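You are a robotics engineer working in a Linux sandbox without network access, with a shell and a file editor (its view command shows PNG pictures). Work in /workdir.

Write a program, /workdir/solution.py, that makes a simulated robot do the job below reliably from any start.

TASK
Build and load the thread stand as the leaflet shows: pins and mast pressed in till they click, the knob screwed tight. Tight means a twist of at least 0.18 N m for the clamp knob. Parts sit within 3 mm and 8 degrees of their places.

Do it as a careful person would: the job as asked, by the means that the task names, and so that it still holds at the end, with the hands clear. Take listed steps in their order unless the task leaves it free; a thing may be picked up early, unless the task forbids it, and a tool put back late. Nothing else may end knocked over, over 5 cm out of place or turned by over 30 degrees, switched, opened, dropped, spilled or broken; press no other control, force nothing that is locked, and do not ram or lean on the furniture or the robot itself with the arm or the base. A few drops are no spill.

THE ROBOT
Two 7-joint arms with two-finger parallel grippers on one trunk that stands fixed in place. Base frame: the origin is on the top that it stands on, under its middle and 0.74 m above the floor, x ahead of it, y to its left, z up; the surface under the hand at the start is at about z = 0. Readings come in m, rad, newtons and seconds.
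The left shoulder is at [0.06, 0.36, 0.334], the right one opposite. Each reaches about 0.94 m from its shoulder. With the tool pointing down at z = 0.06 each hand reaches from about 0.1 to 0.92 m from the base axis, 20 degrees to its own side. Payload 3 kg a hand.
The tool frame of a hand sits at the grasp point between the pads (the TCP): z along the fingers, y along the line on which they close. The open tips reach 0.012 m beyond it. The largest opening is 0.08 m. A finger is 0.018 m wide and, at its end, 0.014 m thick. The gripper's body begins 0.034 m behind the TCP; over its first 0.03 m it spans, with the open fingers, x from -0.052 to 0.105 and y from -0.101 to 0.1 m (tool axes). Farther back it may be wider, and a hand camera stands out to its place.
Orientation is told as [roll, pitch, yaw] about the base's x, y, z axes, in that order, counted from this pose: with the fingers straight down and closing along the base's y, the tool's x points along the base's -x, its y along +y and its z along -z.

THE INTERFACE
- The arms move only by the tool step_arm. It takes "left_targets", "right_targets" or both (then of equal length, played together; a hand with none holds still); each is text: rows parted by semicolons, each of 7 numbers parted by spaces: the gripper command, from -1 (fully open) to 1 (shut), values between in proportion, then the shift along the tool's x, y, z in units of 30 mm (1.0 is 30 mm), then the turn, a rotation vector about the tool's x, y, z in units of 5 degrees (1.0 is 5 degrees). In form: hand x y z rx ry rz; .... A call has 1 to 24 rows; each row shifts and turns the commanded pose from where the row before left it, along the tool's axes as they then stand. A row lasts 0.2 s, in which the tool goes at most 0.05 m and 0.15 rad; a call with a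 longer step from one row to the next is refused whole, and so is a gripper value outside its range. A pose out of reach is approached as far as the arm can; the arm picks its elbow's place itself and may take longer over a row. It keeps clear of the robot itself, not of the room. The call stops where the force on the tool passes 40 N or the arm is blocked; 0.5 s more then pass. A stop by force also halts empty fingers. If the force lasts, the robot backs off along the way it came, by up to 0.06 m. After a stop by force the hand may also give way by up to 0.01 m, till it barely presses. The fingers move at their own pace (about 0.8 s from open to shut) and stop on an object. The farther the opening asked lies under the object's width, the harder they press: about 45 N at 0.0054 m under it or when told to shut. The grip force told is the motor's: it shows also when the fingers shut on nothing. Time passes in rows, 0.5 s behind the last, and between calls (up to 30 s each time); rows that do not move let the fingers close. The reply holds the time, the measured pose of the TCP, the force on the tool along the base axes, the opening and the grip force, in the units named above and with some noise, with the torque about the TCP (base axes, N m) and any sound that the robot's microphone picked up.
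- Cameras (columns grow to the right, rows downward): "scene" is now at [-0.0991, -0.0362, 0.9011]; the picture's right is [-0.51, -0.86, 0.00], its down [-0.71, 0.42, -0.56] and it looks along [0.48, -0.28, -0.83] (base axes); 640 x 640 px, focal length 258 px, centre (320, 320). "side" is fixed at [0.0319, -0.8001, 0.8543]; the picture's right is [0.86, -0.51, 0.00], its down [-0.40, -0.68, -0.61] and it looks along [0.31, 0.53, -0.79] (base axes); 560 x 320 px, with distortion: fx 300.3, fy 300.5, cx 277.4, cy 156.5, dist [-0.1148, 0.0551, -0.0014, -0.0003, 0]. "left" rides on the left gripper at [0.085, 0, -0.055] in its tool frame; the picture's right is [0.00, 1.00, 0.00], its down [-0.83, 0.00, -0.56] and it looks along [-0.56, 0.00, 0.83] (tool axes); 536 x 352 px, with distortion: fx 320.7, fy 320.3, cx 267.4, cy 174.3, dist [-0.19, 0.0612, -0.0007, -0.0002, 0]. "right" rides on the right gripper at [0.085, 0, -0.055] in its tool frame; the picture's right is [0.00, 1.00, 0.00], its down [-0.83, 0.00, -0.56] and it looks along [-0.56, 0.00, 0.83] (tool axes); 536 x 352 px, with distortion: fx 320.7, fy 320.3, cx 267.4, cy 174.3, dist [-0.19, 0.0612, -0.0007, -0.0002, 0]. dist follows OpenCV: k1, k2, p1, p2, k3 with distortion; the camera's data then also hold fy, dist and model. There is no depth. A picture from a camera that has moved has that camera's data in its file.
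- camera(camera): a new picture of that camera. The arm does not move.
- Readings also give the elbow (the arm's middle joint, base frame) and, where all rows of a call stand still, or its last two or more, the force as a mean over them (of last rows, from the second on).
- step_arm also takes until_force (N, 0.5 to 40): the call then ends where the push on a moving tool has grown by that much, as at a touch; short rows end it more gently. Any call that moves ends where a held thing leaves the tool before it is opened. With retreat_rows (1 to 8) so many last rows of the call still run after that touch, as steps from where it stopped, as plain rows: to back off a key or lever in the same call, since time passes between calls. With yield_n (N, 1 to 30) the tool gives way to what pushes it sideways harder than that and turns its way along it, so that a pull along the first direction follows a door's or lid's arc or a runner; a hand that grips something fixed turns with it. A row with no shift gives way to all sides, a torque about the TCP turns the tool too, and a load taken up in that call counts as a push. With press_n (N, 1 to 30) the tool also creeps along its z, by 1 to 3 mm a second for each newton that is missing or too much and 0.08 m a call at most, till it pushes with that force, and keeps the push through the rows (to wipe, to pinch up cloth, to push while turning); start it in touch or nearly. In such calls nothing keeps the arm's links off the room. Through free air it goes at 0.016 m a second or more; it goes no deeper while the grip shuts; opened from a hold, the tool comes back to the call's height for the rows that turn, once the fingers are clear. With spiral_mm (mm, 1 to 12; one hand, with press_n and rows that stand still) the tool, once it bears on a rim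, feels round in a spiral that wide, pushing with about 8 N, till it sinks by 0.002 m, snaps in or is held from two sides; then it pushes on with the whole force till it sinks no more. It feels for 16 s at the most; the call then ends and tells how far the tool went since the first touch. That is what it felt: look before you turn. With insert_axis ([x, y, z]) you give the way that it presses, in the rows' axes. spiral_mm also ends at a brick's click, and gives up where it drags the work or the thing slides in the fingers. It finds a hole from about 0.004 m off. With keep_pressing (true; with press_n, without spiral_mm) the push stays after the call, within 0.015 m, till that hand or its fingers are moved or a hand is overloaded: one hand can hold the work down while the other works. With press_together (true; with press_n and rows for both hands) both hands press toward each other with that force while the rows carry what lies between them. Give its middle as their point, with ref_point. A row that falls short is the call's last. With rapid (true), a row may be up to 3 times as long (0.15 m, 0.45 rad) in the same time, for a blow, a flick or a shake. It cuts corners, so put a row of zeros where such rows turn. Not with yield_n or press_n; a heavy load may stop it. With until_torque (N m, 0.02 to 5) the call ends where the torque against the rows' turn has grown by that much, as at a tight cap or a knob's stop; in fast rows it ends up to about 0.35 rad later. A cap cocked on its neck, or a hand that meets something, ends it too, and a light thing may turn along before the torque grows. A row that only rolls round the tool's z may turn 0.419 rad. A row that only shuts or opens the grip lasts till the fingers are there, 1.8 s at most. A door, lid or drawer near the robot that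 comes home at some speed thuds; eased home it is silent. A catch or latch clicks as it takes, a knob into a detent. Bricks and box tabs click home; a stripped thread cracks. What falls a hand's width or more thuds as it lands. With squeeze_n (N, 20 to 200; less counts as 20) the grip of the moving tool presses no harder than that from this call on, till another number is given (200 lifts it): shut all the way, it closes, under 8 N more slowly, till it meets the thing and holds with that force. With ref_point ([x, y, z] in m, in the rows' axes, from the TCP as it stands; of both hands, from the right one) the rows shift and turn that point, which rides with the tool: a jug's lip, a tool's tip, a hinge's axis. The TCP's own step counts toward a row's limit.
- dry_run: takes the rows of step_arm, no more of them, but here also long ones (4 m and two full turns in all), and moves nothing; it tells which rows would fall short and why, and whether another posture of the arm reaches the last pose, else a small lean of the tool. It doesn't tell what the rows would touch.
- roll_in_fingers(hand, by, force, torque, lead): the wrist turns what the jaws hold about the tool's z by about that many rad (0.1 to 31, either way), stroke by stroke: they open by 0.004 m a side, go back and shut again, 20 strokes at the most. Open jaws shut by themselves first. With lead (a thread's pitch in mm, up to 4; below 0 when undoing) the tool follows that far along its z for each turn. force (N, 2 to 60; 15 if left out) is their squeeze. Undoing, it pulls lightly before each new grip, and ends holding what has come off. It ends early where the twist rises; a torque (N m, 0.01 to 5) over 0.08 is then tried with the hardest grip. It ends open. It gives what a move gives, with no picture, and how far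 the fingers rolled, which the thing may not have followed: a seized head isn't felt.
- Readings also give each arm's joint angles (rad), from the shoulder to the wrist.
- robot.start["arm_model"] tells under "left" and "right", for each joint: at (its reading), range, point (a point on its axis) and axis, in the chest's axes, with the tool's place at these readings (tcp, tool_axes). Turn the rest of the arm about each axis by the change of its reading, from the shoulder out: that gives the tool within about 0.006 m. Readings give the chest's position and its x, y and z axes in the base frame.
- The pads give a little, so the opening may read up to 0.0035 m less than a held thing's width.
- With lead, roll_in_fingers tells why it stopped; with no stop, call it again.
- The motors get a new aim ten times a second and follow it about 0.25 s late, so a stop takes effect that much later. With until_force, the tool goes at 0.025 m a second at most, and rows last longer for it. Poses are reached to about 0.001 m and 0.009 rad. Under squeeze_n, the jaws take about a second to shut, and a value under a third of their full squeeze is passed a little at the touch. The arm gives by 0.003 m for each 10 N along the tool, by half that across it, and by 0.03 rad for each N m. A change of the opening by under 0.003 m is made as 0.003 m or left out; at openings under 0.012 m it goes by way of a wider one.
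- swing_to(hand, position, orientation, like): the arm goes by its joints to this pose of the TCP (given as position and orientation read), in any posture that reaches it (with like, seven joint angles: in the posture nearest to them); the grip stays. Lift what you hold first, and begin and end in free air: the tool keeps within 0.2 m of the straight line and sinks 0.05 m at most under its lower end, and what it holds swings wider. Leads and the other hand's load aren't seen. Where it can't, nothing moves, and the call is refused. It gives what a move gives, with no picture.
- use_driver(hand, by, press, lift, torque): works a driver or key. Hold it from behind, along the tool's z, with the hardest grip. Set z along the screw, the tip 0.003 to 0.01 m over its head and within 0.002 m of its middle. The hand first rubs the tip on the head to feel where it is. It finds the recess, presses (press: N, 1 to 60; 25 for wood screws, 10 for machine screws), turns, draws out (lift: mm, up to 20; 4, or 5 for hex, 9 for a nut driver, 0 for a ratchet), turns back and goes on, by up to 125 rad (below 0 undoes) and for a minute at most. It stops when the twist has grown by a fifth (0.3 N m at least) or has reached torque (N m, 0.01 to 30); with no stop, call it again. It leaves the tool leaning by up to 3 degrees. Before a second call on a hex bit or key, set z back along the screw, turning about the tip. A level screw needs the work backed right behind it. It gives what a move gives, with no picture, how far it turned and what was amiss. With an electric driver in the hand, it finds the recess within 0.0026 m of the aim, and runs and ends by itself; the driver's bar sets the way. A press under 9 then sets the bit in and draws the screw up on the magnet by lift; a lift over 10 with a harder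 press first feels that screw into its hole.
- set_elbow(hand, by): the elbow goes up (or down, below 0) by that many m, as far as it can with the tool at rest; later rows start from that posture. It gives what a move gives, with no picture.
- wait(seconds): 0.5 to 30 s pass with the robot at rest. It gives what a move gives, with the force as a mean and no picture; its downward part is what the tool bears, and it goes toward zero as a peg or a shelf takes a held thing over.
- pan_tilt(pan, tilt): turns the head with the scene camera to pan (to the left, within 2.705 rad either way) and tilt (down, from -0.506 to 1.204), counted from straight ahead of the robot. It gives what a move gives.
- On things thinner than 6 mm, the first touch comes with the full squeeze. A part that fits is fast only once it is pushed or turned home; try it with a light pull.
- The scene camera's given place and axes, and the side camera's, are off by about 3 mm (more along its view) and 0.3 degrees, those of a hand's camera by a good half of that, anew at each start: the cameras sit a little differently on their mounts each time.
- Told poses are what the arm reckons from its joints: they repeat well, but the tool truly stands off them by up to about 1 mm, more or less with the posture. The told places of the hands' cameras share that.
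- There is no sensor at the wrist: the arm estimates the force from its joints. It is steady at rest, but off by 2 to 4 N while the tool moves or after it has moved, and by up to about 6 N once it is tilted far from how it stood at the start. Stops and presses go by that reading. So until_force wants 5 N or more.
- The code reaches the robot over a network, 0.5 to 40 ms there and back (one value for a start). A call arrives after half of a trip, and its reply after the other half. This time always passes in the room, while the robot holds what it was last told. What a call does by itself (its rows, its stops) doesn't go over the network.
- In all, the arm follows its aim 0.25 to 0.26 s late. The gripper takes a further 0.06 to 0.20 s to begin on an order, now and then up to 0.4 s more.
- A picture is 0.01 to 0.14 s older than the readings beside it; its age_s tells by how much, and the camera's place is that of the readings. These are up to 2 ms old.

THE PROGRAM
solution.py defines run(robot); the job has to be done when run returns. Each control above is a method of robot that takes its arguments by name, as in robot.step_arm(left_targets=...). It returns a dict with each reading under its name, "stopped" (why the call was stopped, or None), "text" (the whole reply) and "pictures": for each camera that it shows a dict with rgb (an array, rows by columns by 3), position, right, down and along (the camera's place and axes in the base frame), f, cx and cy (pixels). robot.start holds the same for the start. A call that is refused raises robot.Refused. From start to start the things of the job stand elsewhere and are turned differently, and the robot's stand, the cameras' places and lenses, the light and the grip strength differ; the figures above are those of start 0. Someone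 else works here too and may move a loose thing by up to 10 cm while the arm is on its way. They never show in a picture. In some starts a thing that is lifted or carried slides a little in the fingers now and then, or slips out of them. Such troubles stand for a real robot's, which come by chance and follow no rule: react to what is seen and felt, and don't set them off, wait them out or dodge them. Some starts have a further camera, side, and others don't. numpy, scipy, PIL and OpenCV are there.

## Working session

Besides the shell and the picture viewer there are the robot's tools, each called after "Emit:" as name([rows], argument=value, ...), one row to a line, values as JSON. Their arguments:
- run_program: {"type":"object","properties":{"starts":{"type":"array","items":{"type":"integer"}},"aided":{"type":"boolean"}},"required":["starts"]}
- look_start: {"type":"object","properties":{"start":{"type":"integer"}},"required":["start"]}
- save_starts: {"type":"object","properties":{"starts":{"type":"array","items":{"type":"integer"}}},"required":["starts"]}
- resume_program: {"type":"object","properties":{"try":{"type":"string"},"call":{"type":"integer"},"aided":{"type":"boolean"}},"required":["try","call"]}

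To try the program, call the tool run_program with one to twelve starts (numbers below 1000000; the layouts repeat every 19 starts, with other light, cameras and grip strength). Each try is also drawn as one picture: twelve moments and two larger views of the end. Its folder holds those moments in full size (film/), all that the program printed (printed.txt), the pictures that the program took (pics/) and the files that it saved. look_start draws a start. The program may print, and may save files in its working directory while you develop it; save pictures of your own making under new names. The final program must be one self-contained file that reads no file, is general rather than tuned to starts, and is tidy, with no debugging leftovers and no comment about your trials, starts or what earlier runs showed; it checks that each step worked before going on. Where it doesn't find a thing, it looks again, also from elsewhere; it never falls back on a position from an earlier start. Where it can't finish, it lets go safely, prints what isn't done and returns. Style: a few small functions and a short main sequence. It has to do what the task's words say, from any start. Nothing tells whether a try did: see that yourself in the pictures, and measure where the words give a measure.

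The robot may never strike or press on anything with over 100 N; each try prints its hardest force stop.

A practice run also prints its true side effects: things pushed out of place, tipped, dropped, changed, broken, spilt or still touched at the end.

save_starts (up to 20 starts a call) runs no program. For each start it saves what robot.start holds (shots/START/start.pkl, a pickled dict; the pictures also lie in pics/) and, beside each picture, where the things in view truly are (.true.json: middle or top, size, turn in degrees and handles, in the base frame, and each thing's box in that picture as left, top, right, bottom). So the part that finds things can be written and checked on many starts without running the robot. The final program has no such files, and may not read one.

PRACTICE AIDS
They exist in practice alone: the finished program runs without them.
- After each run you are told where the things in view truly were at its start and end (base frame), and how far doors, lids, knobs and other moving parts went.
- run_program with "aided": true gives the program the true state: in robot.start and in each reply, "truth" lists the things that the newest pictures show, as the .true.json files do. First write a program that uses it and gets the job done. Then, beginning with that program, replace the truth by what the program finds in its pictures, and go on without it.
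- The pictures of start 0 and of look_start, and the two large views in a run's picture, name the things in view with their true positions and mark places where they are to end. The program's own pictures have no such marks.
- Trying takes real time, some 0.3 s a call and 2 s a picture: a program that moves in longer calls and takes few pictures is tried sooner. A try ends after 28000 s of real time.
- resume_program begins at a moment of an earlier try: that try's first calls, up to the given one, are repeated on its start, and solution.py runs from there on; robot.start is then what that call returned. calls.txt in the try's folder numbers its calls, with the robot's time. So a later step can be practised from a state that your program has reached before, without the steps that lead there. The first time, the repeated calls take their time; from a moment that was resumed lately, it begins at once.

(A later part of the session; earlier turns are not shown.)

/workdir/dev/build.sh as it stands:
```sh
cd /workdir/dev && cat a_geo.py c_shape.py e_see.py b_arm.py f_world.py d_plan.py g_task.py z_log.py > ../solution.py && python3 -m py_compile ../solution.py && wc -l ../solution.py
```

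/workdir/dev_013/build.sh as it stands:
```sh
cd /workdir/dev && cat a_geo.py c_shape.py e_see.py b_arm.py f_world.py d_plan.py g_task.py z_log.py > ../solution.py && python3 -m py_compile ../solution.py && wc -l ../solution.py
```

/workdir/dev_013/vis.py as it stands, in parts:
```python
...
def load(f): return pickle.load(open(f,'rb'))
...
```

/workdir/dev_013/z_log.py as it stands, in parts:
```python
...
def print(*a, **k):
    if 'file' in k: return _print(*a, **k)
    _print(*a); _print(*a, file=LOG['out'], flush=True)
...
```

Emit:
run_program(starts=[127,123,128,117,132,122,114,121], aided=true)

```text
start 127: the program ran to its end; ended at 390 s after 191 calls; force stops 0; side effects: none; picture: runs/014_start127/film.png
truly, at the start (base frame, m): thread stand base middle [0.214, 0.084, 0.019], turned -21.0 degrees; cone holder middle [0.235, 0.286, 0.019], turned -90.0 degrees; red thread cone middle [0.325, 0.374, 0.052], turned -90.0 degrees; cone holder middle [0.325, 0.286, 0.019], turned -90.0 degrees; cream thread cone middle [0.415, 0.374, 0.052], turned -90.0 degrees; cone holder middle [0.42, 0.116, 0.015], turned -158.0 degrees; blue thread cone middle [0.238, 0.393, 0.052], turned -48.0 degrees; thread guide middle [0.231, -0.229, 0.017], turned -11.0 degrees; spool pin middle [0.239, -0.141, 0.05], turned -93.0 degrees; spool pin middle [0.299, -0.145, 0.05], turned -93.0 degrees; spool pin middle [0.359, -0.148, 0.05], turned -93.0 degrees; guide mast middle [0.429, -0.152, 0.115], turned -93.0 degrees; clamp knob middle [0.433, -0.242, 0.013], turned -93.0 degrees; thread stand leaflet middle [0.595, 0.065, 0.133], turned -90.0 degrees; yellow t-shirt middle [0.509, 0.59, 0.002], its own corners (two of the hem,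 then the upper outer ends) [[0.326, 0.725, 0.002], [0.327, 0.456, 0.005], [0.596, 0.381, 0.003], [0.596, 0.799, 0.003]], the middle of its top edge [0.67, 0.59, 0.002], 100% lying open; cone tray middle [0.325, 0.33, 0.006], turned -90.0 degrees
truly, at the end (base frame, m): thread stand base middle [0.214, 0.084, 0.019], turned -21.0 degrees; cone holder middle [0.285, 0.035, 0.039], turned -125.0 degrees; red thread cone middle [0.128, 0.096, 0.077], turned -89.0 degrees; cone holder middle [0.207, 0.066, 0.039], turned -67.0 degrees; cream thread cone middle [0.415, 0.374, 0.052], turned -90.0 degrees; cone holder middle [0.127, 0.096, 0.039], turned -161.0 degrees; blue thread cone middle [0.238, 0.393, 0.052], turned -48.0 degrees; thread guide middle [0.231, -0.229, 0.017], turned -11.0 degrees; spool pin middle [0.127, 0.096, 0.058], turned -90.0 degrees; spool pin middle [0.207, 0.066, 0.061], turned -67.0 degrees; spool pin middle [0.286, 0.035, 0.058], turned -80.0 degrees; guide mast middle [0.428, -0.152, 0.115], turned -93.0 degrees; clamp knob middle [0.433, -0.242, 0.013], turned -93.0 degrees; cone tray middle [0.325, 0.33, 0.006], turned -90.0 degrees; pin tray middle [0.331, -0.192, 0.013], turned -93.0 degrees
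ew is left out: the left arm finds no free way
One view is left out: the left arm finds no free way
One view is left out: the left arm finds no free way
One view is left out: the left arm finds no free way
One view is left out: the left arm finds no free way
red cone: the left arm finds no free way
One view is left out: the left arm finds no free way
One view is left out: the left arm finds no free way
One view is left out: the left arm finds no free way
One view is left out: the left arm finds no free way
One view is left out: the left arm finds no free way
One view is left out: the left arm finds no free way
red cone: the left arm finds no free way
One view is left out: the left arm finds no free way
One view is left out: the left arm finds no free way
One view is left out: the left arm finds no free way
One view is left out: the left arm finds no free way
One view is left out: the left arm finds no free way
One view is left out: the left arm finds no free way
red cone: the left arm finds no free way
One view is left out: the left arm finds no free way
One view is left out: the left arm finds no free way
One view is left out: the left arm finds no free way
One view is left out: the left arm finds no free way
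One view is left out: the left arm finds no free way
One view is left out: the left arm finds no free way
red cone: the left arm finds no free way
One view is left out: the left arm finds no free way
One view is left out: the left arm finds no free way
One view is left out: the left arm finds no free way
One view is left out: the left arm finds no free way
One view is left out: the left arm finds no free way
One view is left out: the left arm finds no free way
red cone: the left arm finds no free way
One view is left out: the left arm finds no free way
One view is left out: the left arm finds no free way
One view is left out: the left arm finds no free way
One view is left out: the left arm finds no free way
One view is left out: the left arm finds no free way
One view is left out: the left arm finds no free way
red cone: the left arm finds no free way
One view is left out: the left arm finds no free way
One view is left out: the left arm finds no free way
One view is left out: the left arm finds no free way
One view is left out: the left arm finds no free way
One view is left out: the left arm finds no free way
One view is left out: the left arm finds no free way
Not done: red cone, cream cone, blue cone, mast, guide, knob
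fitted 6 real 927 pics 34

start 123: the program ran to its end; ended at 1064 s after 559 calls; force stops 0; side effects: none; picture: runs/014_start123/film.png
truly, at the start (base frame, m): thread stand base middle [0.25, -0.172, 0.019], turned 172.0 degrees; cone holder middle [0.235, -0.014, 0.019], turned -90.0 degrees; red thread cone middle [0.325, 0.074, 0.052], turned -90.0 degrees; cone holder middle [0.325, -0.014, 0.019], turned -90.0 degrees; cream thread cone middle [0.415, 0.074, 0.052], turned -90.0 degrees; cone holder middle [0.415, -0.014, 0.019], turned -90.0 degrees; blue thread cone middle [0.214, 0.08, 0.052], turned 35.0 degrees; thread guide middle [0.205, -0.58, 0.02], turned -13.0 degrees; spool pin middle [0.235, -0.476, 0.05], turned -97.0 degrees; spool pin middle [0.294, -0.484, 0.05], turned -97.0 degrees; spool pin middle [0.354, -0.491, 0.05], turned -97.0 degrees; guide mast middle [0.423, -0.5, 0.115], turned -97.0 degrees; clamp knob middle [0.422, -0.591, 0.013], turned -97.0 degrees; pin tray middle [0.324, -0.533, 0.013], turned -97.0 degrees; thread stand leaflet middle [0.603, -0.314, 0.133], turned -91.0 degrees; teal towel middle [0.293, -0.763, 0.02], its own corners [[0.214, -0.78, 0.003], [0.319, -0.687, 0.004], [0.429, -0.787, 0.003], [0.23, -0.862, 0.005]], 31% lying open
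truly, at the end (base frame, m): thread stand base middle [0.25, -0.173, 0.019], turned 172.0 degrees; cone holder middle [0.168, -0.141, 0.039], turned 142.0 degrees; red thread cone middle [0.337, -0.166, 0.077], turned -128.0 degrees; cone holder middle [0.337, -0.165, 0.039], turned -40.0 degrees; cream thread cone middle [0.253, -0.154, 0.077], turned -143.0 degrees; cone holder middle [0.253, -0.153, 0.039], turned -83.0 degrees; blue thread cone middle [0.167, -0.141, 0.077], turned 57.0 degrees; thread guide middle [0.249, -0.186, 0.218], turned 172.0 degrees; spool pin middle [0.253, -0.153, 0.058], turned 54.0 degrees; spool pin middle [0.337, -0.165, 0.058], turned 4.0 degrees; spool pin middle [0.168, -0.141, 0.058], turned 115.0 degrees; guide mast middle [0.244, -0.216, 0.123], turned 172.0 degrees; clamp knob middle [0.28, 0.027, 0.013], turned -34.0 degrees; teal towel middle [0.293, -0.763, 0.02], its own corners [[0.214, -0.78, 0.003], [0.319, -0.687, 0.004], [0.429, -0.787, 0.003], [0.23, -0.862, 0.005]], 31% lying open
mast: it does not go in
knob: it is no longer where it was
knob: it is no longer where it was
Not done: knob
fitted 11 real 1638 pics 101

start 128: the program ran to its end; ended at 1342 s after 656 calls; force stops 0; side effects: none; picture: runs/014_start128/film.png
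truly, at the start (base frame, m): thread stand base middle [0.23, -0.129, 0.019], turned 118.0 degrees; cone holder middle [0.233, 0.087, 0.019], turned -90.0 degrees; red thread cone middle [0.323, 0.175, 0.052], turned -90.0 degrees; cone holder middle [0.323, 0.087, 0.019], turned -90.0 degrees; cream thread cone middle [0.413, 0.176, 0.052], turned -90.0 degrees; cone holder middle [0.416, 0.078, 0.019], turned 11.0 degrees; blue thread cone middle [0.233, 0.175, 0.052], turned -90.0 degrees; thread guide middle [0.302, -0.475, 0.016], turned -44.0 degrees; spool pin middle [0.23, -0.355, 0.05], turned -90.0 degrees; spool pin middle [0.29, -0.355, 0.05], turned -90.0 degrees; spool pin middle [0.35, -0.355, 0.05], turned -90.0 degrees; guide mast middle [0.42, -0.355, 0.115], turned -90.0 degrees; clamp knob middle [0.43, -0.445, 0.013], turned -90.0 degrees; thread stand leaflet middle [0.591, -0.153, 0.133], turned -87.0 degrees; teal towel middle [0.293, -0.663, 0.02], its own corners [[0.214, -0.68, 0.003], [0.319, -0.587, 0.004], [0.429, -0.687, 0.003], [0.23, -0.762, 0.005]], 31% lying open; pin tray middle [0.325, -0.4, 0.013], turned -90.0 degrees
truly, at the end (base frame, m): thread stand base middle [0.229, -0.129, 0.019], turned 119.0 degrees; cone holder middle [0.288, -0.194, 0.039], turned -31.0 degrees; red thread cone middle [0.287, -0.195, 0.077], turned -151.0 degrees; cone holder middle [0.246, -0.119, 0.039], turned -30.0 degrees; cream thread cone middle [0.246, -0.119, 0.077], turned -120.0 degrees; cone holder middle [0.206, -0.045, 0.039], turned -5.0 degrees; blue thread cone middle [0.206, -0.044, 0.077], turned -31.0 degrees; thread guide middle [0.218, -0.136, 0.218], turned 118.0 degrees; spool pin middle [0.206, -0.045, 0.058],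 turned -75.0 degrees; spool pin middle [0.288, -0.194, 0.058], turned -106.0 degrees; spool pin middle [0.247, -0.119, 0.058], turned 87.0 degrees; guide mast middle [0.191, -0.15, 0.123], turned -61.0 degrees; clamp knob middle [0.43, -0.445, 0.013], turned -90.0 degrees; teal towel middle [0.293, -0.663, 0.02], its own corners [[0.214, -0.68, 0.003], [0.319, -0.587, 0.004], [0.429, -0.687, 0.003], [0.23, -0.762, 0.005]], 31% lying open
cream cone: it does not sit right
guide: the mast is no longer where it was
guide: the mast is no longer where it was
guide: the mast is no longer where it was
knob: no way to carry the knob
knob: no way to carry the knob
knob: no way to carry the knob
knob: no way to carry the knob
knob: no way to carry the knob
knob: no way to carry the knob
knob: no way to carry the knob
knob: no way to carry the knob
knob: no way to carry the knob
knob: no way to carry the knob
knob: no way to carry the knob
knob: no way to carry the knob
Not done: knob
fitted 11 real 1794 pics 168

start 117: the program ran to its end; ended at 486 s after 259 calls; force stops 0; side effects: none; picture: runs/014_start117/film.png
truly, at the start (base frame, m): thread stand base middle [0.228, -0.142, 0.019], turned 71.0 degrees; cone holder middle [0.235, 0.086, 0.019], turned -90.0 degrees; red thread cone middle [0.325, 0.174, 0.052], turned -90.0 degrees; cone holder middle [0.403, 0.088, 0.019], turned 15.0 degrees; cream thread cone middle [0.415, 0.174, 0.052], turned -90.0 degrees; cone holder middle [0.41, -0.044, 0.015], turned 20.0 degrees; blue thread cone middle [0.235, 0.174, 0.052], turned -90.0 degrees; thread guide middle [0.266, -0.476, 0.017], turned -29.0 degrees; spool pin middle [0.23, -0.355, 0.05], turned -90.0 degrees; spool pin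 middle [0.29, -0.355, 0.05], turned -90.0 degrees; spool pin middle [0.35, -0.355, 0.05], turned -90.0 degrees; guide mast middle [0.42, -0.355, 0.115], turned -90.0 degrees; clamp knob middle [0.43, -0.445, 0.013], turned -90.0 degrees; thread stand leaflet middle [0.588, -0.204, 0.133], turned -90.0 degrees; pin tray middle [0.325, -0.4, 0.013], turned -90.0 degrees; cone tray middle [0.325, 0.13, 0.006], turned -90.0 degrees
truly, at the end (base frame, m): thread stand base middle [0.228, -0.142, 0.019], turned 71.0 degrees; cone holder middle [0.273, -0.069, 0.039], turned -36.0 degrees; red thread cone middle [0.221, -0.228, 0.077], turned -94.0 degrees; cone holder middle [0.246, -0.149, 0.039], turned 2.0 degrees; cream thread cone middle [0.247, -0.148, 0.077], turned -124.0 degrees; cone holder middle [0.219, -0.229, 0.039], turned -58.0 degrees; blue thread cone middle [0.235, 0.174, 0.052], turned -90.0 degrees; thread guide middle [0.267, -0.475, 0.017], turned -29.0 degrees; spool pin middle [0.246, -0.149, 0.058], turned -64.0 degrees; spool pin middle [0.219, -0.229, 0.058], turned -81.0 degrees; spool pin middle [0.274, -0.069, 0.058], turned -142.0 degrees; guide mast middle [0.42, -0.354, 0.115], turned -90.0 degrees; clamp knob middle [0.43, -0.444, 0.013], turned -90.0 degrees; cone tray middle [0.325, 0.13, 0.006], turned -90.0 degrees
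inds no free way
One view is left out: the right arm finds no free way
One view is left out: the right arm finds no free way
One view is left out: the right arm finds no free way
One view is left out: the right arm finds no free way
blue cone: the right arm finds no free way
One view is left out: the right arm finds no free way
One view is left out: the right arm finds no free way
One view is left out: the right arm finds no free way
One view is left out: the right arm finds no free way
One view is left out: the right arm finds no free way
One view is left out: the right arm finds no free way
blue cone: the right arm finds no free way
One view is left out: the right arm finds no free way
One view is left out: the right arm finds no free way
One view is left out: the right arm finds no free way
One view is left out: the right arm finds no free way
One view is left out: the right arm finds no free way
One view is left out: the right arm finds no free way
blue cone: the right arm finds no free way
One view is left out: the right arm finds no free way
One view is left out: the right arm finds no free way
One view is left out: the right arm finds no free way
One view is left out: the right arm finds no free way
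One view is left out: the right arm finds no free way
One view is left out: the right arm finds no free way
blue cone: the right arm finds no free way
One view is left out: the right arm finds no free way
One view is left out: the right arm finds no free way
One view is left out: the right arm finds no free way
One view is left out: the right arm finds no free way
One view is left out: the right arm finds no free way
One view is left out: the right arm finds no free way
blue cone: the right arm finds no free way
One view is left out: the right arm finds no free way
One view is left out: the right arm finds no free way
One view is left out: the right arm finds no free way
One view is left out: the right arm finds no free way
One view is left out: the right arm finds no free way
One view is left out: the right arm finds no free way
blue cone: the right arm finds no free way
One view is left out: the right arm finds no free way
One view is left out: the right arm finds no free way
One view is left out: the right arm finds no free way
One view is left out: the right arm finds no free way
One view is left out: the right arm finds no free way
One view is left out: the right arm finds no free way
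Not done: blue cone, mast, guide, knob
fitted 8 real 993 pics 44

start 132: the program ran to its end; ended at 921 s after 412 calls; force stops 0; side effects: none; picture: runs/014_start132/film.png
truly, at the start (base frame, m): thread stand base middle [0.214, -0.006, 0.019], turned 175.0 degrees; cone holder middle [0.235, 0.186, 0.019], turned -90.0 degrees; red thread cone middle [0.325, 0.274, 0.052], turned -90.0 degrees; cone holder middle [0.325, 0.186, 0.019], turned -90.0 degrees; cream thread cone middle [0.415, 0.274, 0.052], turned -90.0 degrees; cone holder middle [0.426, 0.059, 0.015], turned -69.0 degrees; blue thread cone middle [0.24, 0.282, 0.052], turned 92.0 degrees; thread guide middle [0.29, -0.328, 0.019], turned -180.0 degrees; spool pin middle [0.23, -0.255, 0.05], turned -90.0 degrees; spool pin middle [0.29, -0.255, 0.05], turned -90.0 degrees; spool pin middle [0.35, -0.255, 0.05], turned -90.0 degrees; guide mast middle [0.42, -0.255, 0.115], turned -90.0 degrees; clamp knob middle [0.43, -0.345, 0.013], turned -90.0 degrees; thread stand leaflet middle [0.596, -0.019, 0.133], turned -91.0 degrees; pin tray middle [0.325, -0.3, 0.013], turned -90.0 degrees; cone tray middle [0.325, 0.23, 0.006], turned -90.0 degrees
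truly, at the end (base frame, m): thread stand base middle [0.213, -0.007, 0.019], turned 175.0 degrees; cone holder middle [0.13, 0.02, 0.039], turned -64.0 degrees; red thread cone middle [0.3, 0.005, 0.077], turned -110.0 degrees; cone holder middle [0.214, 0.013, 0.039], turned -64.0 degrees; cream thread cone middle [0.213, 0.013, 0.077], turned -170.0 degrees; cone holder middle [0.299, 0.005, 0.039], turned -89.0 degrees; blue thread cone middle [0.13, 0.021, 0.077], turned 132.0 degrees; thread guide middle [0.213, -0.02, 0.218], turned 175.0 degrees; spool pin middle [0.215, 0.013, 0.058], turned -173.0 degrees; spool pin middle [0.3, 0.006, 0.058], turned -49.0 degrees; spool pin middle [0.13, 0.02, 0.06], turned 101.0 degrees; guide mast middle [0.21, -0.05, 0.123], turned -5.0 degrees; clamp knob middle [0.21, -0.05, 0.233], turned 8.0 degrees; teal towel middle [0.293, -0.563, 0.02], its own corners [[0.214, -0.58, 0.003], [0.319, -0.487, 0.004], [0.429, -0.587, 0.003], [0.23, -0.662, 0.005]], 31% lying open
blue cone: the base is no longer where it was
blue cone: the base is no longer where it was
The thread stand is built and loaded.
fitted 12 real 1385 pics 73

start 122: the program ran to its end; ended at 1083 s after 536 calls; force stops 0; side effects: none; picture: runs/014_start122/film.png
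truly, at the start (base frame, m): thread stand base middle [0.229, 0.004, 0.019], turned -147.0 degrees; cone holder middle [0.221, 0.249, 0.019], turned 6.0 degrees; red thread cone middle [0.325, 0.324, 0.052], turned -90.0 degrees; cone holder middle [0.325, 0.236, 0.019], turned -90.0 degrees; cream thread cone middle [0.415, 0.324, 0.052], turned -90.0 degrees; cone holder middle [0.429, 0.103, 0.015], turned -112.0 degrees; blue thread cone middle [0.235, 0.324, 0.052], turned -90.0 degrees; thread guide middle [0.226, -0.298, 0.016], turned 12.0 degrees; spool pin middle [0.23, -0.205, 0.05], turned -90.0 degrees; spool pin middle [0.29, -0.205, 0.05], turned -90.0 degrees; spool pin middle [0.35, -0.205, 0.05], turned -90.0 degrees; guide mast middle [0.42, -0.205, 0.115], turned -90.0 degrees; clamp knob middle [0.43, -0.295, 0.013], turned -90.0 degrees; thread stand leaflet middle [0.582, -0.002, 0.133], turned -90.0 degrees; cone tray middle [0.325, 0.28, 0.006], turned -90.0 degrees
truly, at the end (base frame, m): thread stand base middle [0.229, 0.004, 0.019], turned -147.0 degrees; cone holder middle [0.147, -0.026, 0.039], turned 55.0 degrees; red thread cone middle [0.288, 0.068, 0.077], turned -176.0 degrees; cone holder middle [0.218, 0.021, 0.039], turned -86.0 degrees; cream thread cone middle [0.217, 0.022, 0.077], turned -162.0 degrees; cone holder middle [0.289, 0.067, 0.039], turned -179.0 degrees; blue thread cone middle [0.147, -0.026, 0.077], turned -87.0 degrees; thread guide middle [0.225, -0.297, 0.016], turned 12.0 degrees; spool pin middle [0.218, 0.021, 0.058], turned -174.0 degrees; spool pin middle [0.29, 0.067, 0.059], turned -57.0 degrees; spool pin middle [0.147, -0.026, 0.058], turned 20.0 degrees; guide mast middle [0.253, -0.032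, 0.123], turned -147.0 degrees; clamp knob middle [0.43, -0.295, 0.013], turned -90.0 degrees
blue cone: the right arm did not get there (out of reach)
blue cone: the right arm did not get there (out of reach)
blue cone: the right arm did not get there (out of reach)
guide: no way to carry the guide
guide: no way to carry the guide
guide: no way to carry the guide
guide: no way to carry the guide
guide: no way to carry the guide
guide: no way to carry the guide
guide: no way to carry the guide
guide: no way to carry the guide
guide: no way to carry the guide
guide: no way to carry the guide
guide: no way to carry the guide
guide: no way to carry the guide
Not done: guide, knob
fitted 10 real 1490 pics 143

start 114: the program ran to its end; ended at 754 s after 314 calls; force stops 0; side effects: thread stand leaflet on the floor; picture: runs/014_start114/film.png
truly, at the start (base frame, m): thread stand base middle [0.258, -0.24, 0.019], turned -93.0 degrees; cone holder middle [0.235, -0.014, 0.019], turned -90.0 degrees; red thread cone middle [0.325, 0.074, 0.052], turned -90.0 degrees; cone holder middle [0.387, -0.01, 0.019], turned 121.0 degrees; cream thread cone middle [0.415, 0.074, 0.052], turned -90.0 degrees; cone holder middle [0.399, -0.179, 0.015], turned -148.0 degrees; blue thread cone middle [0.235, 0.074, 0.052], turned -90.0 degrees; thread guide middle [0.205, -0.55, 0.019], turned 179.0 degrees; spool pin middle [0.23, -0.455, 0.05], turned -90.0 degrees; spool pin middle [0.29, -0.455, 0.05], turned -90.0 degrees; spool pin middle [0.35, -0.455, 0.05], turned -90.0 degrees; guide mast middle [0.42, -0.455, 0.115], turned -90.0 degrees; clamp knob middle [0.43, -0.545, 0.013], turned -90.0 degrees; pin tray middle [0.325, -0.5,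 0.013], turned -90.0 degrees; thread stand leaflet middle [0.579, -0.26, 0.133], turned -90.0 degrees; teal towel middle [0.293, -0.763, 0.02], its own corners [[0.214, -0.78, 0.003], [0.319, -0.687, 0.004], [0.429, -0.787, 0.003], [0.23, -0.862, 0.005]], 31% lying open
truly, at the end (base frame, m): thread stand base middle [0.259, -0.24, 0.019], turned -93.0 degrees; cone holder middle [0.234, -0.324, 0.039], turned 24.0 degrees; red thread cone middle [0.245, -0.154, 0.077], turned -139.0 degrees; cone holder middle [0.24, -0.239, 0.039], turned -124.0 degrees; cream thread cone middle [0.24, -0.238, 0.077], turned -134.0 degrees; cone holder middle [0.245, -0.154, 0.039], turned -167.0 degrees; blue thread cone middle [0.234, -0.323, 0.077], turned -76.0 degrees; thread guide middle [0.272, -0.241, 0.218], turned -94.0 degrees; spool pin middle [0.239, -0.239, 0.058], turned -1.0 degrees; spool pin middle [0.244, -0.154, 0.059], turned -19.0 degrees; spool pin middle [0.234, -0.324, 0.058], turned 12.0 degrees; guide mast middle [0.302, -0.243, 0.123], turned -93.0 degrees; clamp knob middle [0.302, -0.243, 0.233], turned -29.0 degrees; teal towel middle [0.293, -0.763, 0.02], its own corners [[0.214, -0.78, 0.003], [0.319, -0.687, 0.004], [0.429, -0.787, 0.003], [0.23, -0.862, 0.005]], 31% lying open
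One view is left out: the left arm finds no free way
One view is left out: the left arm finds no free way
One view is left out: the left arm finds no free way
One view is left out: the left arm finds no free way
mast: the left arm did not get there (out of reach)
guide: it is no longer where it was
The thread stand is built and loaded.
fitted 12 real 1476 pics 63

start 121: the program ran to its end; ended at 1199 s after 564 calls; force stops 3, the hardest at 44 N; side effects: none; picture: runs/014_start121/film.png
truly, at the start (base frame, m): thread stand base middle [0.25, 0.06, 0.019], turned -102.0 degrees; cone holder middle [0.235, 0.286, 0.019], turned -90.0 degrees; red thread cone middle [0.259, 0.378, 0.052], turned -89.0 degrees; cone holder middle [0.307, 0.297, 0.019], turned -90.0 degrees; cream thread cone middle [0.415, 0.374, 0.052], turned -90.0 degrees; cone holder middle [0.416, 0.143, 0.015], turned -135.0 degrees; blue thread cone middle [0.409, 0.289, 0.052], turned -91.0 degrees; thread guide middle [0.274, -0.248, 0.017], turned -19.0 degrees; spool pin middle [0.23, -0.155, 0.05], turned -90.0 degrees; spool pin middle [0.29, -0.155, 0.05], turned -90.0 degrees; spool pin middle [0.35, -0.155, 0.05], turned -90.0 degrees; guide mast middle [0.42, -0.155, 0.115], turned -90.0 degrees; clamp knob middle [0.43, -0.245, 0.013], turned -90.0 degrees; thread stand leaflet middle [0.589, 0.029, 0.133], turned -91.0 degrees; pin tray middle [0.325, -0.2, 0.013], turned -90.0 degrees; cone tray middle [0.325, 0.33, 0.006], turned -90.0 degrees
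truly, at the end (base frame, m): thread stand base middle [0.25, 0.06, 0.019], turned -102.0 degrees; cone holder middle [0.213, -0.018, 0.039], turned 139.0 degrees; red thread cone middle [0.249, 0.147, 0.077], turned -161.0 degrees; cone holder middle [0.231, 0.064, 0.039], turned 35.0 degrees; cream thread cone middle [0.231, 0.065, 0.077], turned -148.0 degrees; cone holder middle [0.249, 0.147, 0.039], turned -146.0 degrees; blue thread cone middle [0.214, -0.016, 0.077], turned 103.0 degrees; thread guide middle [0.283, -0.223, 0.012], turned -15.0 degrees; spool pin middle [0.231, 0.064, 0.058], turned -134.0 degrees; spool pin middle [0.25, 0.147, 0.058], turned -42.0 degrees; spool pin middle [0.213, -0.017, 0.059], turned -57.0 degrees; guide mast middle [0.458, -0.038, 0.012], turned -175.0 degrees; clamp knob middle [0.355, -0.068, 0.009], turned 69.0 degrees
mast: the base is no longer where it was
mast: the base is no longer where it was
mast: the base is no longer where it was
mast: it does not go in
mast: it is no longer where it was
mast: none is in sight
mast: it is no longer where it was
mast: none is in sight
mast: none is in sight
mast: none is in sight
mast: none is in sight
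mast: none is in sight
Not done: mast, guide, knob
fitted 9 real 1800 pics 141
```

```bash
cd /workdir
for s in 127 117; do echo "=== $s"; grep -v "One view" runs/014_start$s/log.txt | grep -v "see k014" | cut -c1-170 | grep -B9 -m1 "no free way"; tail -4 runs/014_start$s/calls_full.txt | cut -c1-260; done; echo === 114; grep -v "see k014" runs/014_start114/log.txt | cut -c1-170 | grep -v "^\[.*down" | head -70
```

```text
=== 127
[ 310] == red cone left cost 0.5358 direct [-0.14, 0.33, 0.08, 0.14, 0.0, 0.4] [-1.22, 0.35, 0.1, 1.11, 0.0, 0.4]
[ 314]   see k033 red cone 0.35  [0.3253, 0.3733, 0.004] yaw 0.0 tilt 0.0 err [0.3, -0.7, 0.0]
[ 326]   see k034 base 0.62  [0.2123, 0.0822, 0.0] yaw -21.7 tilt 0.0 err [-1.7, -1.8, -0.0]
[ 332] down [0.0002, -0.0001, 0.0209]
[ 350] down [-0.0005, -0.0027, 0.0204]
[ 362] down [0.0002, -0.0008, 0.0205]
[ 380] down [-0.0065, -0.0001, 0.0212]
red cone: it does not go in
[ 381] RETRY
It cannot be put back: the left arm finds no free way
382.4 step_arm left {} [0.1193, 0.0957, 0.2103] [-0.001, 0.396, -0.904] [-0.8, 0.4, -2.9] 0.0395 18.5 [0.426, -0.654, 0.876, 2.791, 0.579, 1.307, -0.113] [-0.1029, 0.3639, 0.617] []
386.3 step_arm left {'until_force': 6} [0.1193, 0.0953, 0.1438] [-0.001, 0.396, -0.904] [-0.3, 0.0, -2.2] 0.0395 18.7 [0.325, -0.44, 1.047, 2.841, 0.607, 1.035, -0.098] [-0.0551, 0.3229, 0.6369] ["stopped in row 16 (left hand): the force on the tool changed by
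387.4 step_arm left {} [0.1193, 0.0953, 0.1438] [-0.001, 0.396, -0.904] [-0.3, -0.1, -1.1] 0.0725 0.0 [0.325, -0.44, 1.047, 2.841, 0.607, 1.035, -0.098] [-0.0551, 0.3229, 0.6369] []
390.2 step_arm left {'until_force': 15} [0.119, 0.0953, 0.1999] [-0.003, 0.396, -0.904] [-0.8, 0.7, -2.2] 0.0725 0.1 [0.422, -0.625, 0.895, 2.801, 0.586, 1.265, -0.11] [-0.0969, 0.3599, 0.6209] []
=== 117
[ 436] == cream cone left cost 0.0041 direct [-0.49, 0.4, 0.08, -0.04, 0.0, 0.0] [-1.22, 0.54, 0.1, 0.1, 0.0, 0.0]
[ 442]   see k042 cream cone 0.46  [0.4155, 0.1735, 0.004] yaw 0.0 tilt 0.0 err [0.5, -0.5, 0.0]
[ 453]   see k043 base 0.48  [0.228, -0.1423, 0.0] yaw 71.6 tilt 0.0 err [-0.0, -0.3, -0.0]
[ 462] down [0.0003, -0.0005, -0.0003]
[ 464]   see k044 cream cone 0.44  [0.2468, -0.1479, 0.0295] yaw -33.4 tilt 0.0 err [-0.2, 0.1, 0.5]
[ 474] == blue cone right cost 0.2302 direct [1.24, 0.6, 0.08, -0.98, 0.0, 0.2] [1.02, 0.39, 0.1, -0.03, -0.0, 0.2]
blue cone: the right arm did not get there (out of reach)
[ 483] RETRY
[ 486]   see k044 base 0.00 NO  [0.228, -0.1423, 0.0] yaw 71.6 tilt 0.0 err [-0.0, -0.3, -0.0]
blue cone: the right arm finds no free way
480.4 step_arm right {} [0.5248, -0.101, 0.3614] [0.003, 0.138, 0.37] [0.0, -0.6, -1.1] 0.072 0.2 [0.377, 0.014, 0.126, 1.95, 0.021, 1.314, 0.124] [0.136, -0.3189, 0.6489] []
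483.3 step_arm right {} [0.2258, 0.1701, 0.2909] [-0.004, 0.197, 1.056] [-0.8, 0.4, -0.8] 0.072 0.1 [0.773, 0.194, 0.511, 1.923, -0.058, 1.241, 0.253] [0.126, -0.2389, 0.63] []
484.8 step_arm right {} [0.226, 0.1712, 0.291] [-0.003, 0.195, 1.056] [-0.8, 0.9, -0.6] 0.072 0.2 [0.773, 0.197, 0.513, 1.92, -0.058, 1.241, 0.257] [0.126, -0.2389, 0.63] []
486.5 step_arm right {'until_force': 15} [0.2254, 0.1709, 0.3207] [-0.003, 0.195, 1.056] [0.0, 0.6, -1.5] 0.072 0.0 [0.77, 0.168, 0.517, 1.876, -0.042, 1.309, 0.246] [0.12, -0.2449, 0.6338] []
=== 114
[  32]   see k006 base 0.59 ['0.41'] [0.2583, -0.24, 0.0] yaw -93.2 tilt 0.0 err [0.3, 0.0, 0.0]
[  78] mount right 0.6781 [-0.0014, -0.0001, 0.0011]
One view is left out: the left arm finds no free way
One view is left out: the left arm finds no free way
One view is left out: the left arm finds no free way
One view is left out: the left arm finds no free way
[  86] mount left 0.6714 [0.0, -0.0, 0.0007]
[  86]   see k010 base 0.67  [0.2583, -0.2406, 0.0] yaw -93.3 tilt 0.0 err [0.3, -0.6, 0.0]
[  86]   see k010 tray 0.52 ['0.52'] [0.3255, 0.0298, 0.0] yaw 179.9 tilt 0.0 err [0.5, -0.2, -0.0]
[  86]   see k010 tray 0.52 ['0.39'] [0.3261, -0.5026, 0.0] yaw 0.3 tilt 0.0 err [1.1, -2.6, -7.0]
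[  86]   see k010 leaflet 0.64 ['0.35'] [0.4848, -0.2607, 0.0] yaw -0.1 tilt 0.0 err [2.3, -0.9, 0.0]
[  86]   see k010 rack 0.47 ['0.14'] [0.3249, -0.5008, 0.0] yaw -0.2 tilt 0.0 err [-0.1, -0.8, -0.0]
[  86]   see k010 red cone 0.48 ['0.17'] [0.3244, 0.0742, 0.004] yaw 0.0 tilt 0.0 err [-0.6, 0.2, 0.0]
[  86]   see k010 blue cone 0.43 ['0.11'] [0.2344, 0.0742, 0.004] yaw 0.0 tilt 0.0 err [-0.6, 0.2, 0.0]
[  86]   see k010 cream cone 0.46 ['0.18'] [0.414, 0.0738, 0.004] yaw 0.0 tilt 0.0 err [-1.0, -0.2, 0.0]
[  86]   see k010 holder 0.63 ['0.61'] [0.235, -0.0142, 0.004] yaw 0.0 tilt 0.0 err [-0.0, -0.2, 0.0]
[  86]   see k010 holder 0.61 ['0.58'] [0.399, -0.179, 0.0] yaw 0.0 tilt 0.0 err [-0.0, -0.0, 0.0]
[  86]   see k010 holder 0.58 ['0.11'] [0.3865, -0.0101, 0.004] yaw 0.0 tilt 0.0 err [-0.5, -0.1, 0.0]
[  86]   see k010 guide 0.67 ['0.62'] [0.4959, -0.1693, 0.0029] yaw 90.7 tilt 21.9 err [316.6, 380.4, 0.6]
[  86]   see k010 mast 0.40  [0.4196, -0.4563, 0.004] yaw 89.1 tilt 0.2 err [-0.2, -0.9, -0.0]
[  86]   see k010 knob 0.52 ['0.26'] [0.4301, -0.5456, 0.004] yaw 0.0 tilt 0.0 err [0.1, -0.6, 0.0]
[  86]   see k010 pin 0.39 ['0.39'] [0.2299, -0.4558, 0.004] yaw -0.2 tilt 0.2 err [-0.2, -0.7, -0.0]
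[  86]   see k010 pin 0.39 ['0.38'] [0.2899, -0.4556, 0.004] yaw -0.2 tilt 0.1 err [-0.1, -0.6, -0.0]
[  86]   see k010 pin 0.38  [0.3497, -0.4558, 0.004] yaw -0.2 tilt 0.1 err [-0.3, -0.7, -0.0]
[  86] == pin right cost 1.0242 direct [-0.37, 0.29, 0.08, -0.68, -0.0, 0.2] [0.86, 0.32, 0.09, -0.66, 0.0, 0.2]
[ 121]   see k011 pin 0.45  [0.2893, -0.4559, 0.004] yaw -0.2 tilt 0.2 err [-0.9, -0.8, -0.0]
[ 134]   see k012 base 0.70  [0.2583, -0.242, 0.0] yaw -93.3 tilt 0.0 err [0.3, -2.0, 0.0]
[ 142] step_arm ['heard: snap']
[ 145]   see k013 pin 0.43  [0.2443, -0.1556, 0.012] yaw 71.7 tilt 0.0 err [0.3, -0.6, -1.0]
[ 145] == pin right cost 0.8065 direct [-0.52, 0.31, 0.08, -0.79, 0.0, 0.6] [0.73, 0.33, 0.09, -0.53, 0.0, 0.6]
[ 159]   see k015 base 0.69  [0.2583, -0.2419, 0.0] yaw -93.5 tilt 0.0 err [0.3, -1.9, 0.0]
[ 166] step_arm ['heard: snap']
[ 169]   see k016 pin 0.39  [0.2387, -0.2411, 0.012] yaw 86.5 tilt 0.0 err [-0.3, -1.1, -0.0]
[ 169] == pin right cost 1.0395 direct [-0.75, 0.34, 0.08, -1.87, 0.0, 0.75] [0.08, 0.32, 0.09, -0.93, 0.0, 0.75]
[ 176]   see k017 pin 0.40  [0.3486, -0.4555, 0.004] yaw -0.2 tilt 0.2 err [-1.5, -0.3, -0.0]
[ 189]   see k018 base 0.55  [0.2584, -0.242, 0.0] yaw -93.4 tilt 0.0 err [0.4, -2.0, -0.0]
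[ 202] step_arm ['the right tool went since the first touch: [0.0005, 0.0005, -0.0047]', 'heard: snap', 'stopped in row 5 (right hand): it sank and bears again, or is hel
[ 205]   see k019 pin 0.40  [0.2334, -0.3255, 0.012] yaw 101.6 tilt 0.0 err [-0.6, -1.5, -0.0]
[ 213] == holder left cost 0.0104 direct [-1.01, 0.64, 0.02, 0.22, 0.0, 0.0] [-1.23, 0.55, 0.08, 0.12, 0.0, 0.0]
[ 224]   see k020 holder 0.61  [0.3991, -0.1795, 0.0] yaw 0.0 tilt 0.0 err [0.1, -0.5, 0.0]
[ 234]   see k021 base 0.56  [0.2581, -0.2402, 0.0] yaw -93.7 tilt 0.0 err [0.1, -0.2, -0.0]
[ 240]   see k022 holder 0.46  [0.2446, -0.1551, 0.0228] yaw -18.7 tilt 0.0 err [0.6, -1.1, -1.2]
[ 240] == holder left cost 1.1474 direct [-0.86, 0.53, 0.03, -2.54, -0.0, -0.2] [-1.23, 0.6, 0.08, -0.15, -0.0, -0.2]
[ 247]   see k023 holder 0.47  [0.3859, -0.0103, 0.004] yaw 0.0 tilt 0.0 err [-1.1, -0.3, 0.0]
[ 260]   see k024 base 0.48  [0.2588, -0.2402, 0.0] yaw -93.7 tilt 0.0 err [0.8, -0.2, -0.0]
[ 268]   see k025 holder 0.44  [0.2384, -0.2397, 0.0226] yaw 116.3 tilt 0.0 err [-0.6, -0.7, -1.4]
[ 268] == holder left cost 1.9683 direct [-1.12, 0.49, 0.03, -2.28, 0.0, -0.4] [-1.23, 0.65, 0.08, -0.14, -0.0, -0.4]
[ 273]   see k026 holder 0.37  [0.2339, -0.0144, 0.004] yaw 0.0 tilt 0.0 err [-1.1, -0.4, 0.0]
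[ 285]   see k027 base 0.57  [0.2589, -0.2404, 0.0] yaw -93.3 tilt 0.0 err [0.9, -0.4, -0.0]
[ 295]   see k028 holder 0.47  [0.2332, -0.3254, 0.0225] yaw 116.7 tilt 0.0 err [0.2, -0.4, -1.5]
[ 295] == red cone left cost 0.0206 direct [-0.82, 0.39, 0.08, 0.56, 0.0, 0.0] [-1.23, 0.55, 0.1, 0.12, 0.0, 0.0]
[ 299]   see k029 red cone 0.33  [0.325, 0.0734, 0.004] yaw 0.0 tilt 0.0 err [-0.0, -0.6, 0.0]
[ 310]   see k030 base 0.54  [0.2586, -0.2409, 0.0] yaw -93.5 tilt 0.0 err [0.6, -0.9, -0.0]
[ 318]   see k031 red cone 0.44  [0.2453, -0.154, 0.0309] yaw -48.5 tilt 0.0 err [0.3, -0.0, 1.9]
[ 318] == cream cone left cost 0.5072 direct [-0.62, 0.42, 0.08, 0.1, 0.0, -0.2] [-1.23, 0.6, 0.1, -0.14, -0.0, -0.2]
[ 321]   see k032 cream cone 0.33  [0.4152, 0.0731, 0.004] yaw 0.0 tilt 0.0 err [0.2, -0.9, 0.0]
[ 334]   see k033 base 0.42  [0.2586, -0.2399, 0.0] yaw -93.6 tilt 0.0 err [0.6, 0.1, -0.0]
[ 343]   see k034 cream cone 0.43  [0.24, -0.2381, 0.0303] yaw -48.6 tilt 0.0 err [-0.0, -0.1, 1.3]
[ 343] == blue cone left cost 1.2119 direct [-0.78, 0.35, 0.08, -1.05, -0.0, -0.4] [-1.21, 0.67, 0.1, -0.42, 0.0, -0.4]
[ 347]   see k035 blue cone 0.30  [0.235, 0.0735, 0.004] yaw 0.0 tilt 0.0 err [-0.0, -0.5, 0.0]
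[ 360]   see k036 base 0.60  [0.2587, -0.2407, 0.0] yaw -93.1 tilt 0.0 err [0.7, -0.7, -0.0]
[ 369]   see k037 blue cone 0.33  [0.2331, -0.3238, 0.0293] yaw 11.9 tilt 0.0 err [0.1, -0.8, 0.3]
[ 376] step_arm ['heard: thud']
mast: the left arm did not get there (out of reach)
[ 376] RETRY
[ 405]   see k043 base 0.66  [0.2586, -0.2408, 0.0] yaw -92.9 tilt 0.0 err [0.6, -0.8, -0.0]
[ 405]   see k043 tray 0.56  [0.3251, 0.0299, 0.0] yaw -179.9 tilt 0.0 err [0.1, -0.1, -0.0]
[ 405]   see k043 tray 0.50  [0.3257, -0.5028, 0.0] yaw 0.4 tilt 0.0 err [0.7, -2.8, -7.0]
[ 405]   see k043 leaflet 0.09 NO  [0.4873, -0.2499, 0.0] yaw -3.8 tilt 0.0 err [4.6, 3.6, 0.0]
[ 405]   see k043 leaflet 0.17 NO ['0.10'] [0.0643, 0.1908, 0.0] yaw 2.5 tilt 0.0 err [-418.3, 455.0, -0.0]
```

View /workdir/runs/014_start114/film.png

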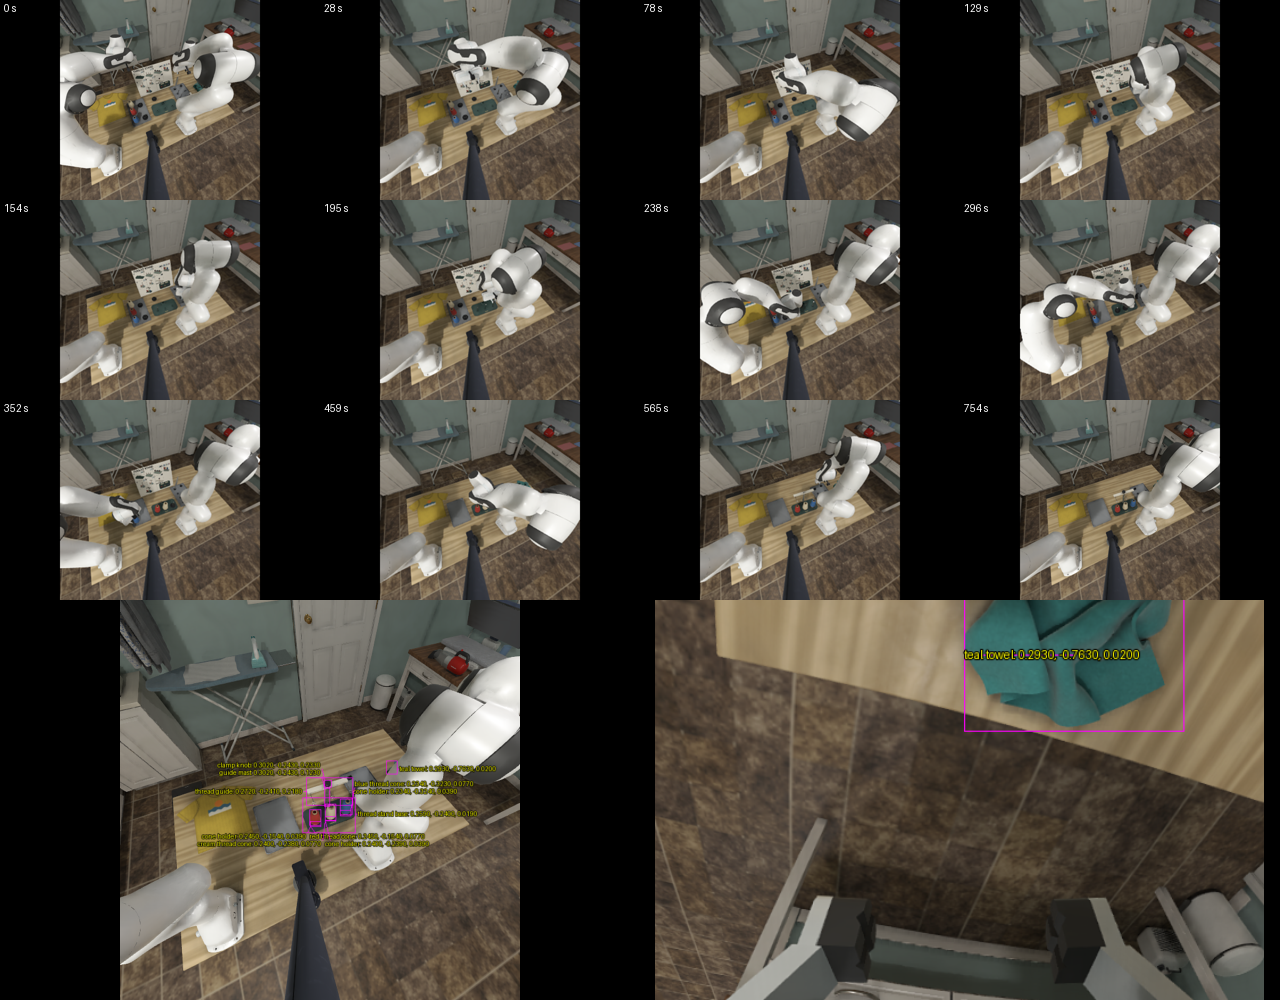

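```bash
cd /workdir; awk '$1>=360 && $1<=385' runs/014_start114/calls_full.txt | grep -v camera| cut -c1-250; echo; echo 122; grep -B3 -A1 "out of reach" runs/014_start122/log.txt | cut -c1-150 | grep "==\|RETRY"; T=$(grep -A1 -m1 "out of reach" runs/014_start122/log.txt | tail -1 | tr -dc 0-9); awk -v T=$T '$1>=T-12 && $1<=T+1' runs/014_start122/calls_full.txt | cut -c1-250; python3 - <<'E'
import pickle, numpy as np
s=pickle.load(open('/workdir/shots/0/start.pkl','rb'))
for side in ('left','right'):
    m=s['arm_model'][side]
    for k,v in m.items(): print(side,k,np.round(v,4).tolist())
print([k for k in s])
E
```

```text
360.4 step_arm left {} [0.2359, -0.3246, 0.1914] [0.005, -0.396, -2.412] [-1.0, -1.1, -0.2] 0.0445 18.2 [0.826, 0.625, 0.504, 1.707, 0.117, 0.717, -1.269] [0.1958, 0.1539, 0.548] []
361.4 wait left {'seconds': 0.5} [0.236, -0.3244, 0.1916] [0.005, -0.396, -2.412] [-1.0, -0.9, -0.3] 0.0445 17.8 [0.826, 0.623, 0.504, 1.707, 0.117, 0.717, -1.269] [0.1958, 0.1539, 0.548] []
362.1 step_arm left {} [0.2338, -0.3243, 0.1907] [-0.003, -0.4, -2.408] [-0.4, 1.1, -0.4] 0.0445 18.4 [0.826, 0.627, 0.508, 1.705, 0.122, 0.721, -1.269] [0.1958, 0.1539, 0.548] []
366.7 step_arm left {'until_force': 6} [0.2347, -0.3242, 0.1043] [-0.002, -0.4, -2.408] [-0.7, 0.1, 0.5] 0.0445 17.9 [0.867, 0.773, 0.461, 1.7, 0.106, 0.585, -1.309] [0.2089, 0.1281, 0.508] ["stopped in row 19 (left hand): the force on the tool chang
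367.8 step_arm left {} [0.2346, -0.3242, 0.1043] [-0.002, -0.4, -2.408] [-0.8, -0.1, 0.2] 0.0717 0.0 [0.867, 0.773, 0.461, 1.7, 0.106, 0.585, -1.309] [0.2089, 0.1281, 0.508] []
369.1 step_arm left {} [0.2343, -0.3237, 0.1643] [-0.002, -0.4, -2.408] [0.8, -0.7, 1.3] 0.0717 0.1 [0.84, 0.667, 0.49, 1.712, 0.119, 0.675, -1.281] [0.1998, 0.1459, 0.538] []
370.5 step_arm left {} [0.2345, -0.323, 0.2566] [-0.002, -0.4, -2.408] [1.7, -0.2, 0.8] 0.0717 0.1 [0.803, 0.532, 0.532, 1.674, 0.141, 0.84, -1.244] [0.184, 0.172, 0.57] []
375.8 step_arm left {} [0.8014, 0.2265, 0.1342] [-0.127, 0.082, -0.185] [0.4, -1.2, 0.4] 0.0717 0.1 [0.25, 0.955, -0.164, 1.101, 0.278, 1.194, -0.147] [0.359, 0.298, 0.4499] ['heard: thud']
376.5 step_arm left {} [0.7988, 0.2567, 0.1309] [-0.114, 0.103, -0.101] [0.3, 0.9, 0.4] 0.0717 0.1 [0.229, 0.939, -0.183, 1.136, 0.283, 1.192, -0.105] [0.359, 0.3059, 0.4551] []
380.9 step_arm left {} [0.4284, 0.3482, 0.337] [0.002, 0.598, 0.007] [0.0, -0.6, 2.1] 0.0796 0.0 [0.255, -0.159, -0.222, 2.197, -0.007, 1.696, 0.054] [0.093, 0.3699, 0.6591] []
383.1 step_arm left {} [0.3496, 0.178, 0.337] [0.005, 0.599, 0.007] [-0.7, 0.0, 1.6] 0.0796 0.0 [0.482, -0.279, -0.059, 2.335, 0.22, 1.637, 0.387] [0.0551, 0.368, 0.66] []

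122
[ 399] == blue cone right cost 1.3851 direct [1.22, 0.67, 0.08, 0.35, 0.0, -0.4] [1.11, 0.38, 0.1, 1.3, -0.0, -0.4]
[ 410] RETRY
[ 455] == blue cone right cost 2.0851 direct [1.22, 0.67, 0.08, 0.35, 0.0, -0.4] [1.11, 0.38, 0.1, 1.3, 0.0, -0.4]
[ 470] RETRY
[ 514] == blue cone right cost 2.7851 direct [1.22, 0.67, 0.08, 0.36, 0.0, -0.4] [1.11, 0.38, 0.1, 1.3, 0.0, -0.4]
[ 529] RETRY
399.2 step_arm left {} [0.1915, 0.8217, 0.3628] [-0.002, -0.002, 1.297] [0.7, -0.6, 1.3] 0.0722 0.1 [-1.1, -0.23, -0.182, 2.241, -0.045, 1.126, 0.038] [0.0499, 0.3729, 0.66] []
404.7 step_arm right {} [0.6702, -0.1968, 0.3588] [0.005, -0.243, 0.89] [0.3, -0.7, 0.4] 0.0722 0.0 [-1.0, 1.016, 1.681, 1.813, -0.988, 1.293, -0.059] [0.2719, -0.5378, 0.508] []
409.3 step_arm right {} [0.2449, 0.3195, 0.3613] [0.002, -0.401, 2.333] [1.8, 0.3, -0.1] 0.0722 0.0 [0.25, 1.155, 1.616, 1.508, -0.941, 1.299, -0.576] [0.3188, -0.209, 0.4651] []
410.1 step_arm right {} [0.2447, 0.3198, 0.3175] [0.0, -0.401, 2.333] [0.9, 0.4, 1.5] 0.0722 0.0 [0.232, 1.185, 1.56, 1.574, -0.972, 1.216, -0.571] [0.3259, -0.2119, 0.4521] []
410.8 step_arm right {} [0.2448, 0.3196, 0.3175] [0.0, -0.4, 2.332] [1.1, 0.4, 1.5] 0.0722 0.2 [0.232, 1.185, 1.56, 1.574, -0.972, 1.218, -0.571] [0.326, -0.213, 0.4521] []
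left at [0.6187, 0.5442, 0.0604, 1.4432, -0.0342, 1.1551, 0.6847]
left range [[-2.8623, 2.8623], [-1.7279, 1.7279], [-2.8623, 2.8623], [0.1047, 3.0369], [-2.8623, 2.8623], [-0.576, 3.1241], [-3.6477, 2.0769]]
left point [[0.06, 0.36, 0.0], [0.06, 0.36, 0.0], [0.1933, 0.2651, 0.2704], [0.2478, 0.2202, 0.2278], [0.5476, -0.0207, 0.1482], [0.5476, -0.0207, 0.1482], [0.6158, -0.0764, 0.0412]]
left axis [[0.0, 0.0, -1.0], [0.5801, 0.8146, 0.0], [-0.4217, 0.3003, -0.8556], [0.6211, 0.7831, -0.0312], [-0.7089, 0.5783, 0.4037], [0.6321, 0.7749, 0.0], [-0.0001, 0.0001, 1.0]]Traceback (most recent call last):
  File "<stdin>", line 5, in <module>
    return _wrapfunc(a, 'round', decimals=decimals, out=out)
    return _wrapit(obj, method, *args, **kwds)
    result = getattr(arr, method)(*args, **kwds)
numpy._core._exceptions._UFuncOutputCastingError: Cannot cast ufunc 'multiply' output from dtype('float64') to dtype('bool') with casting rule 'same_kind'
```

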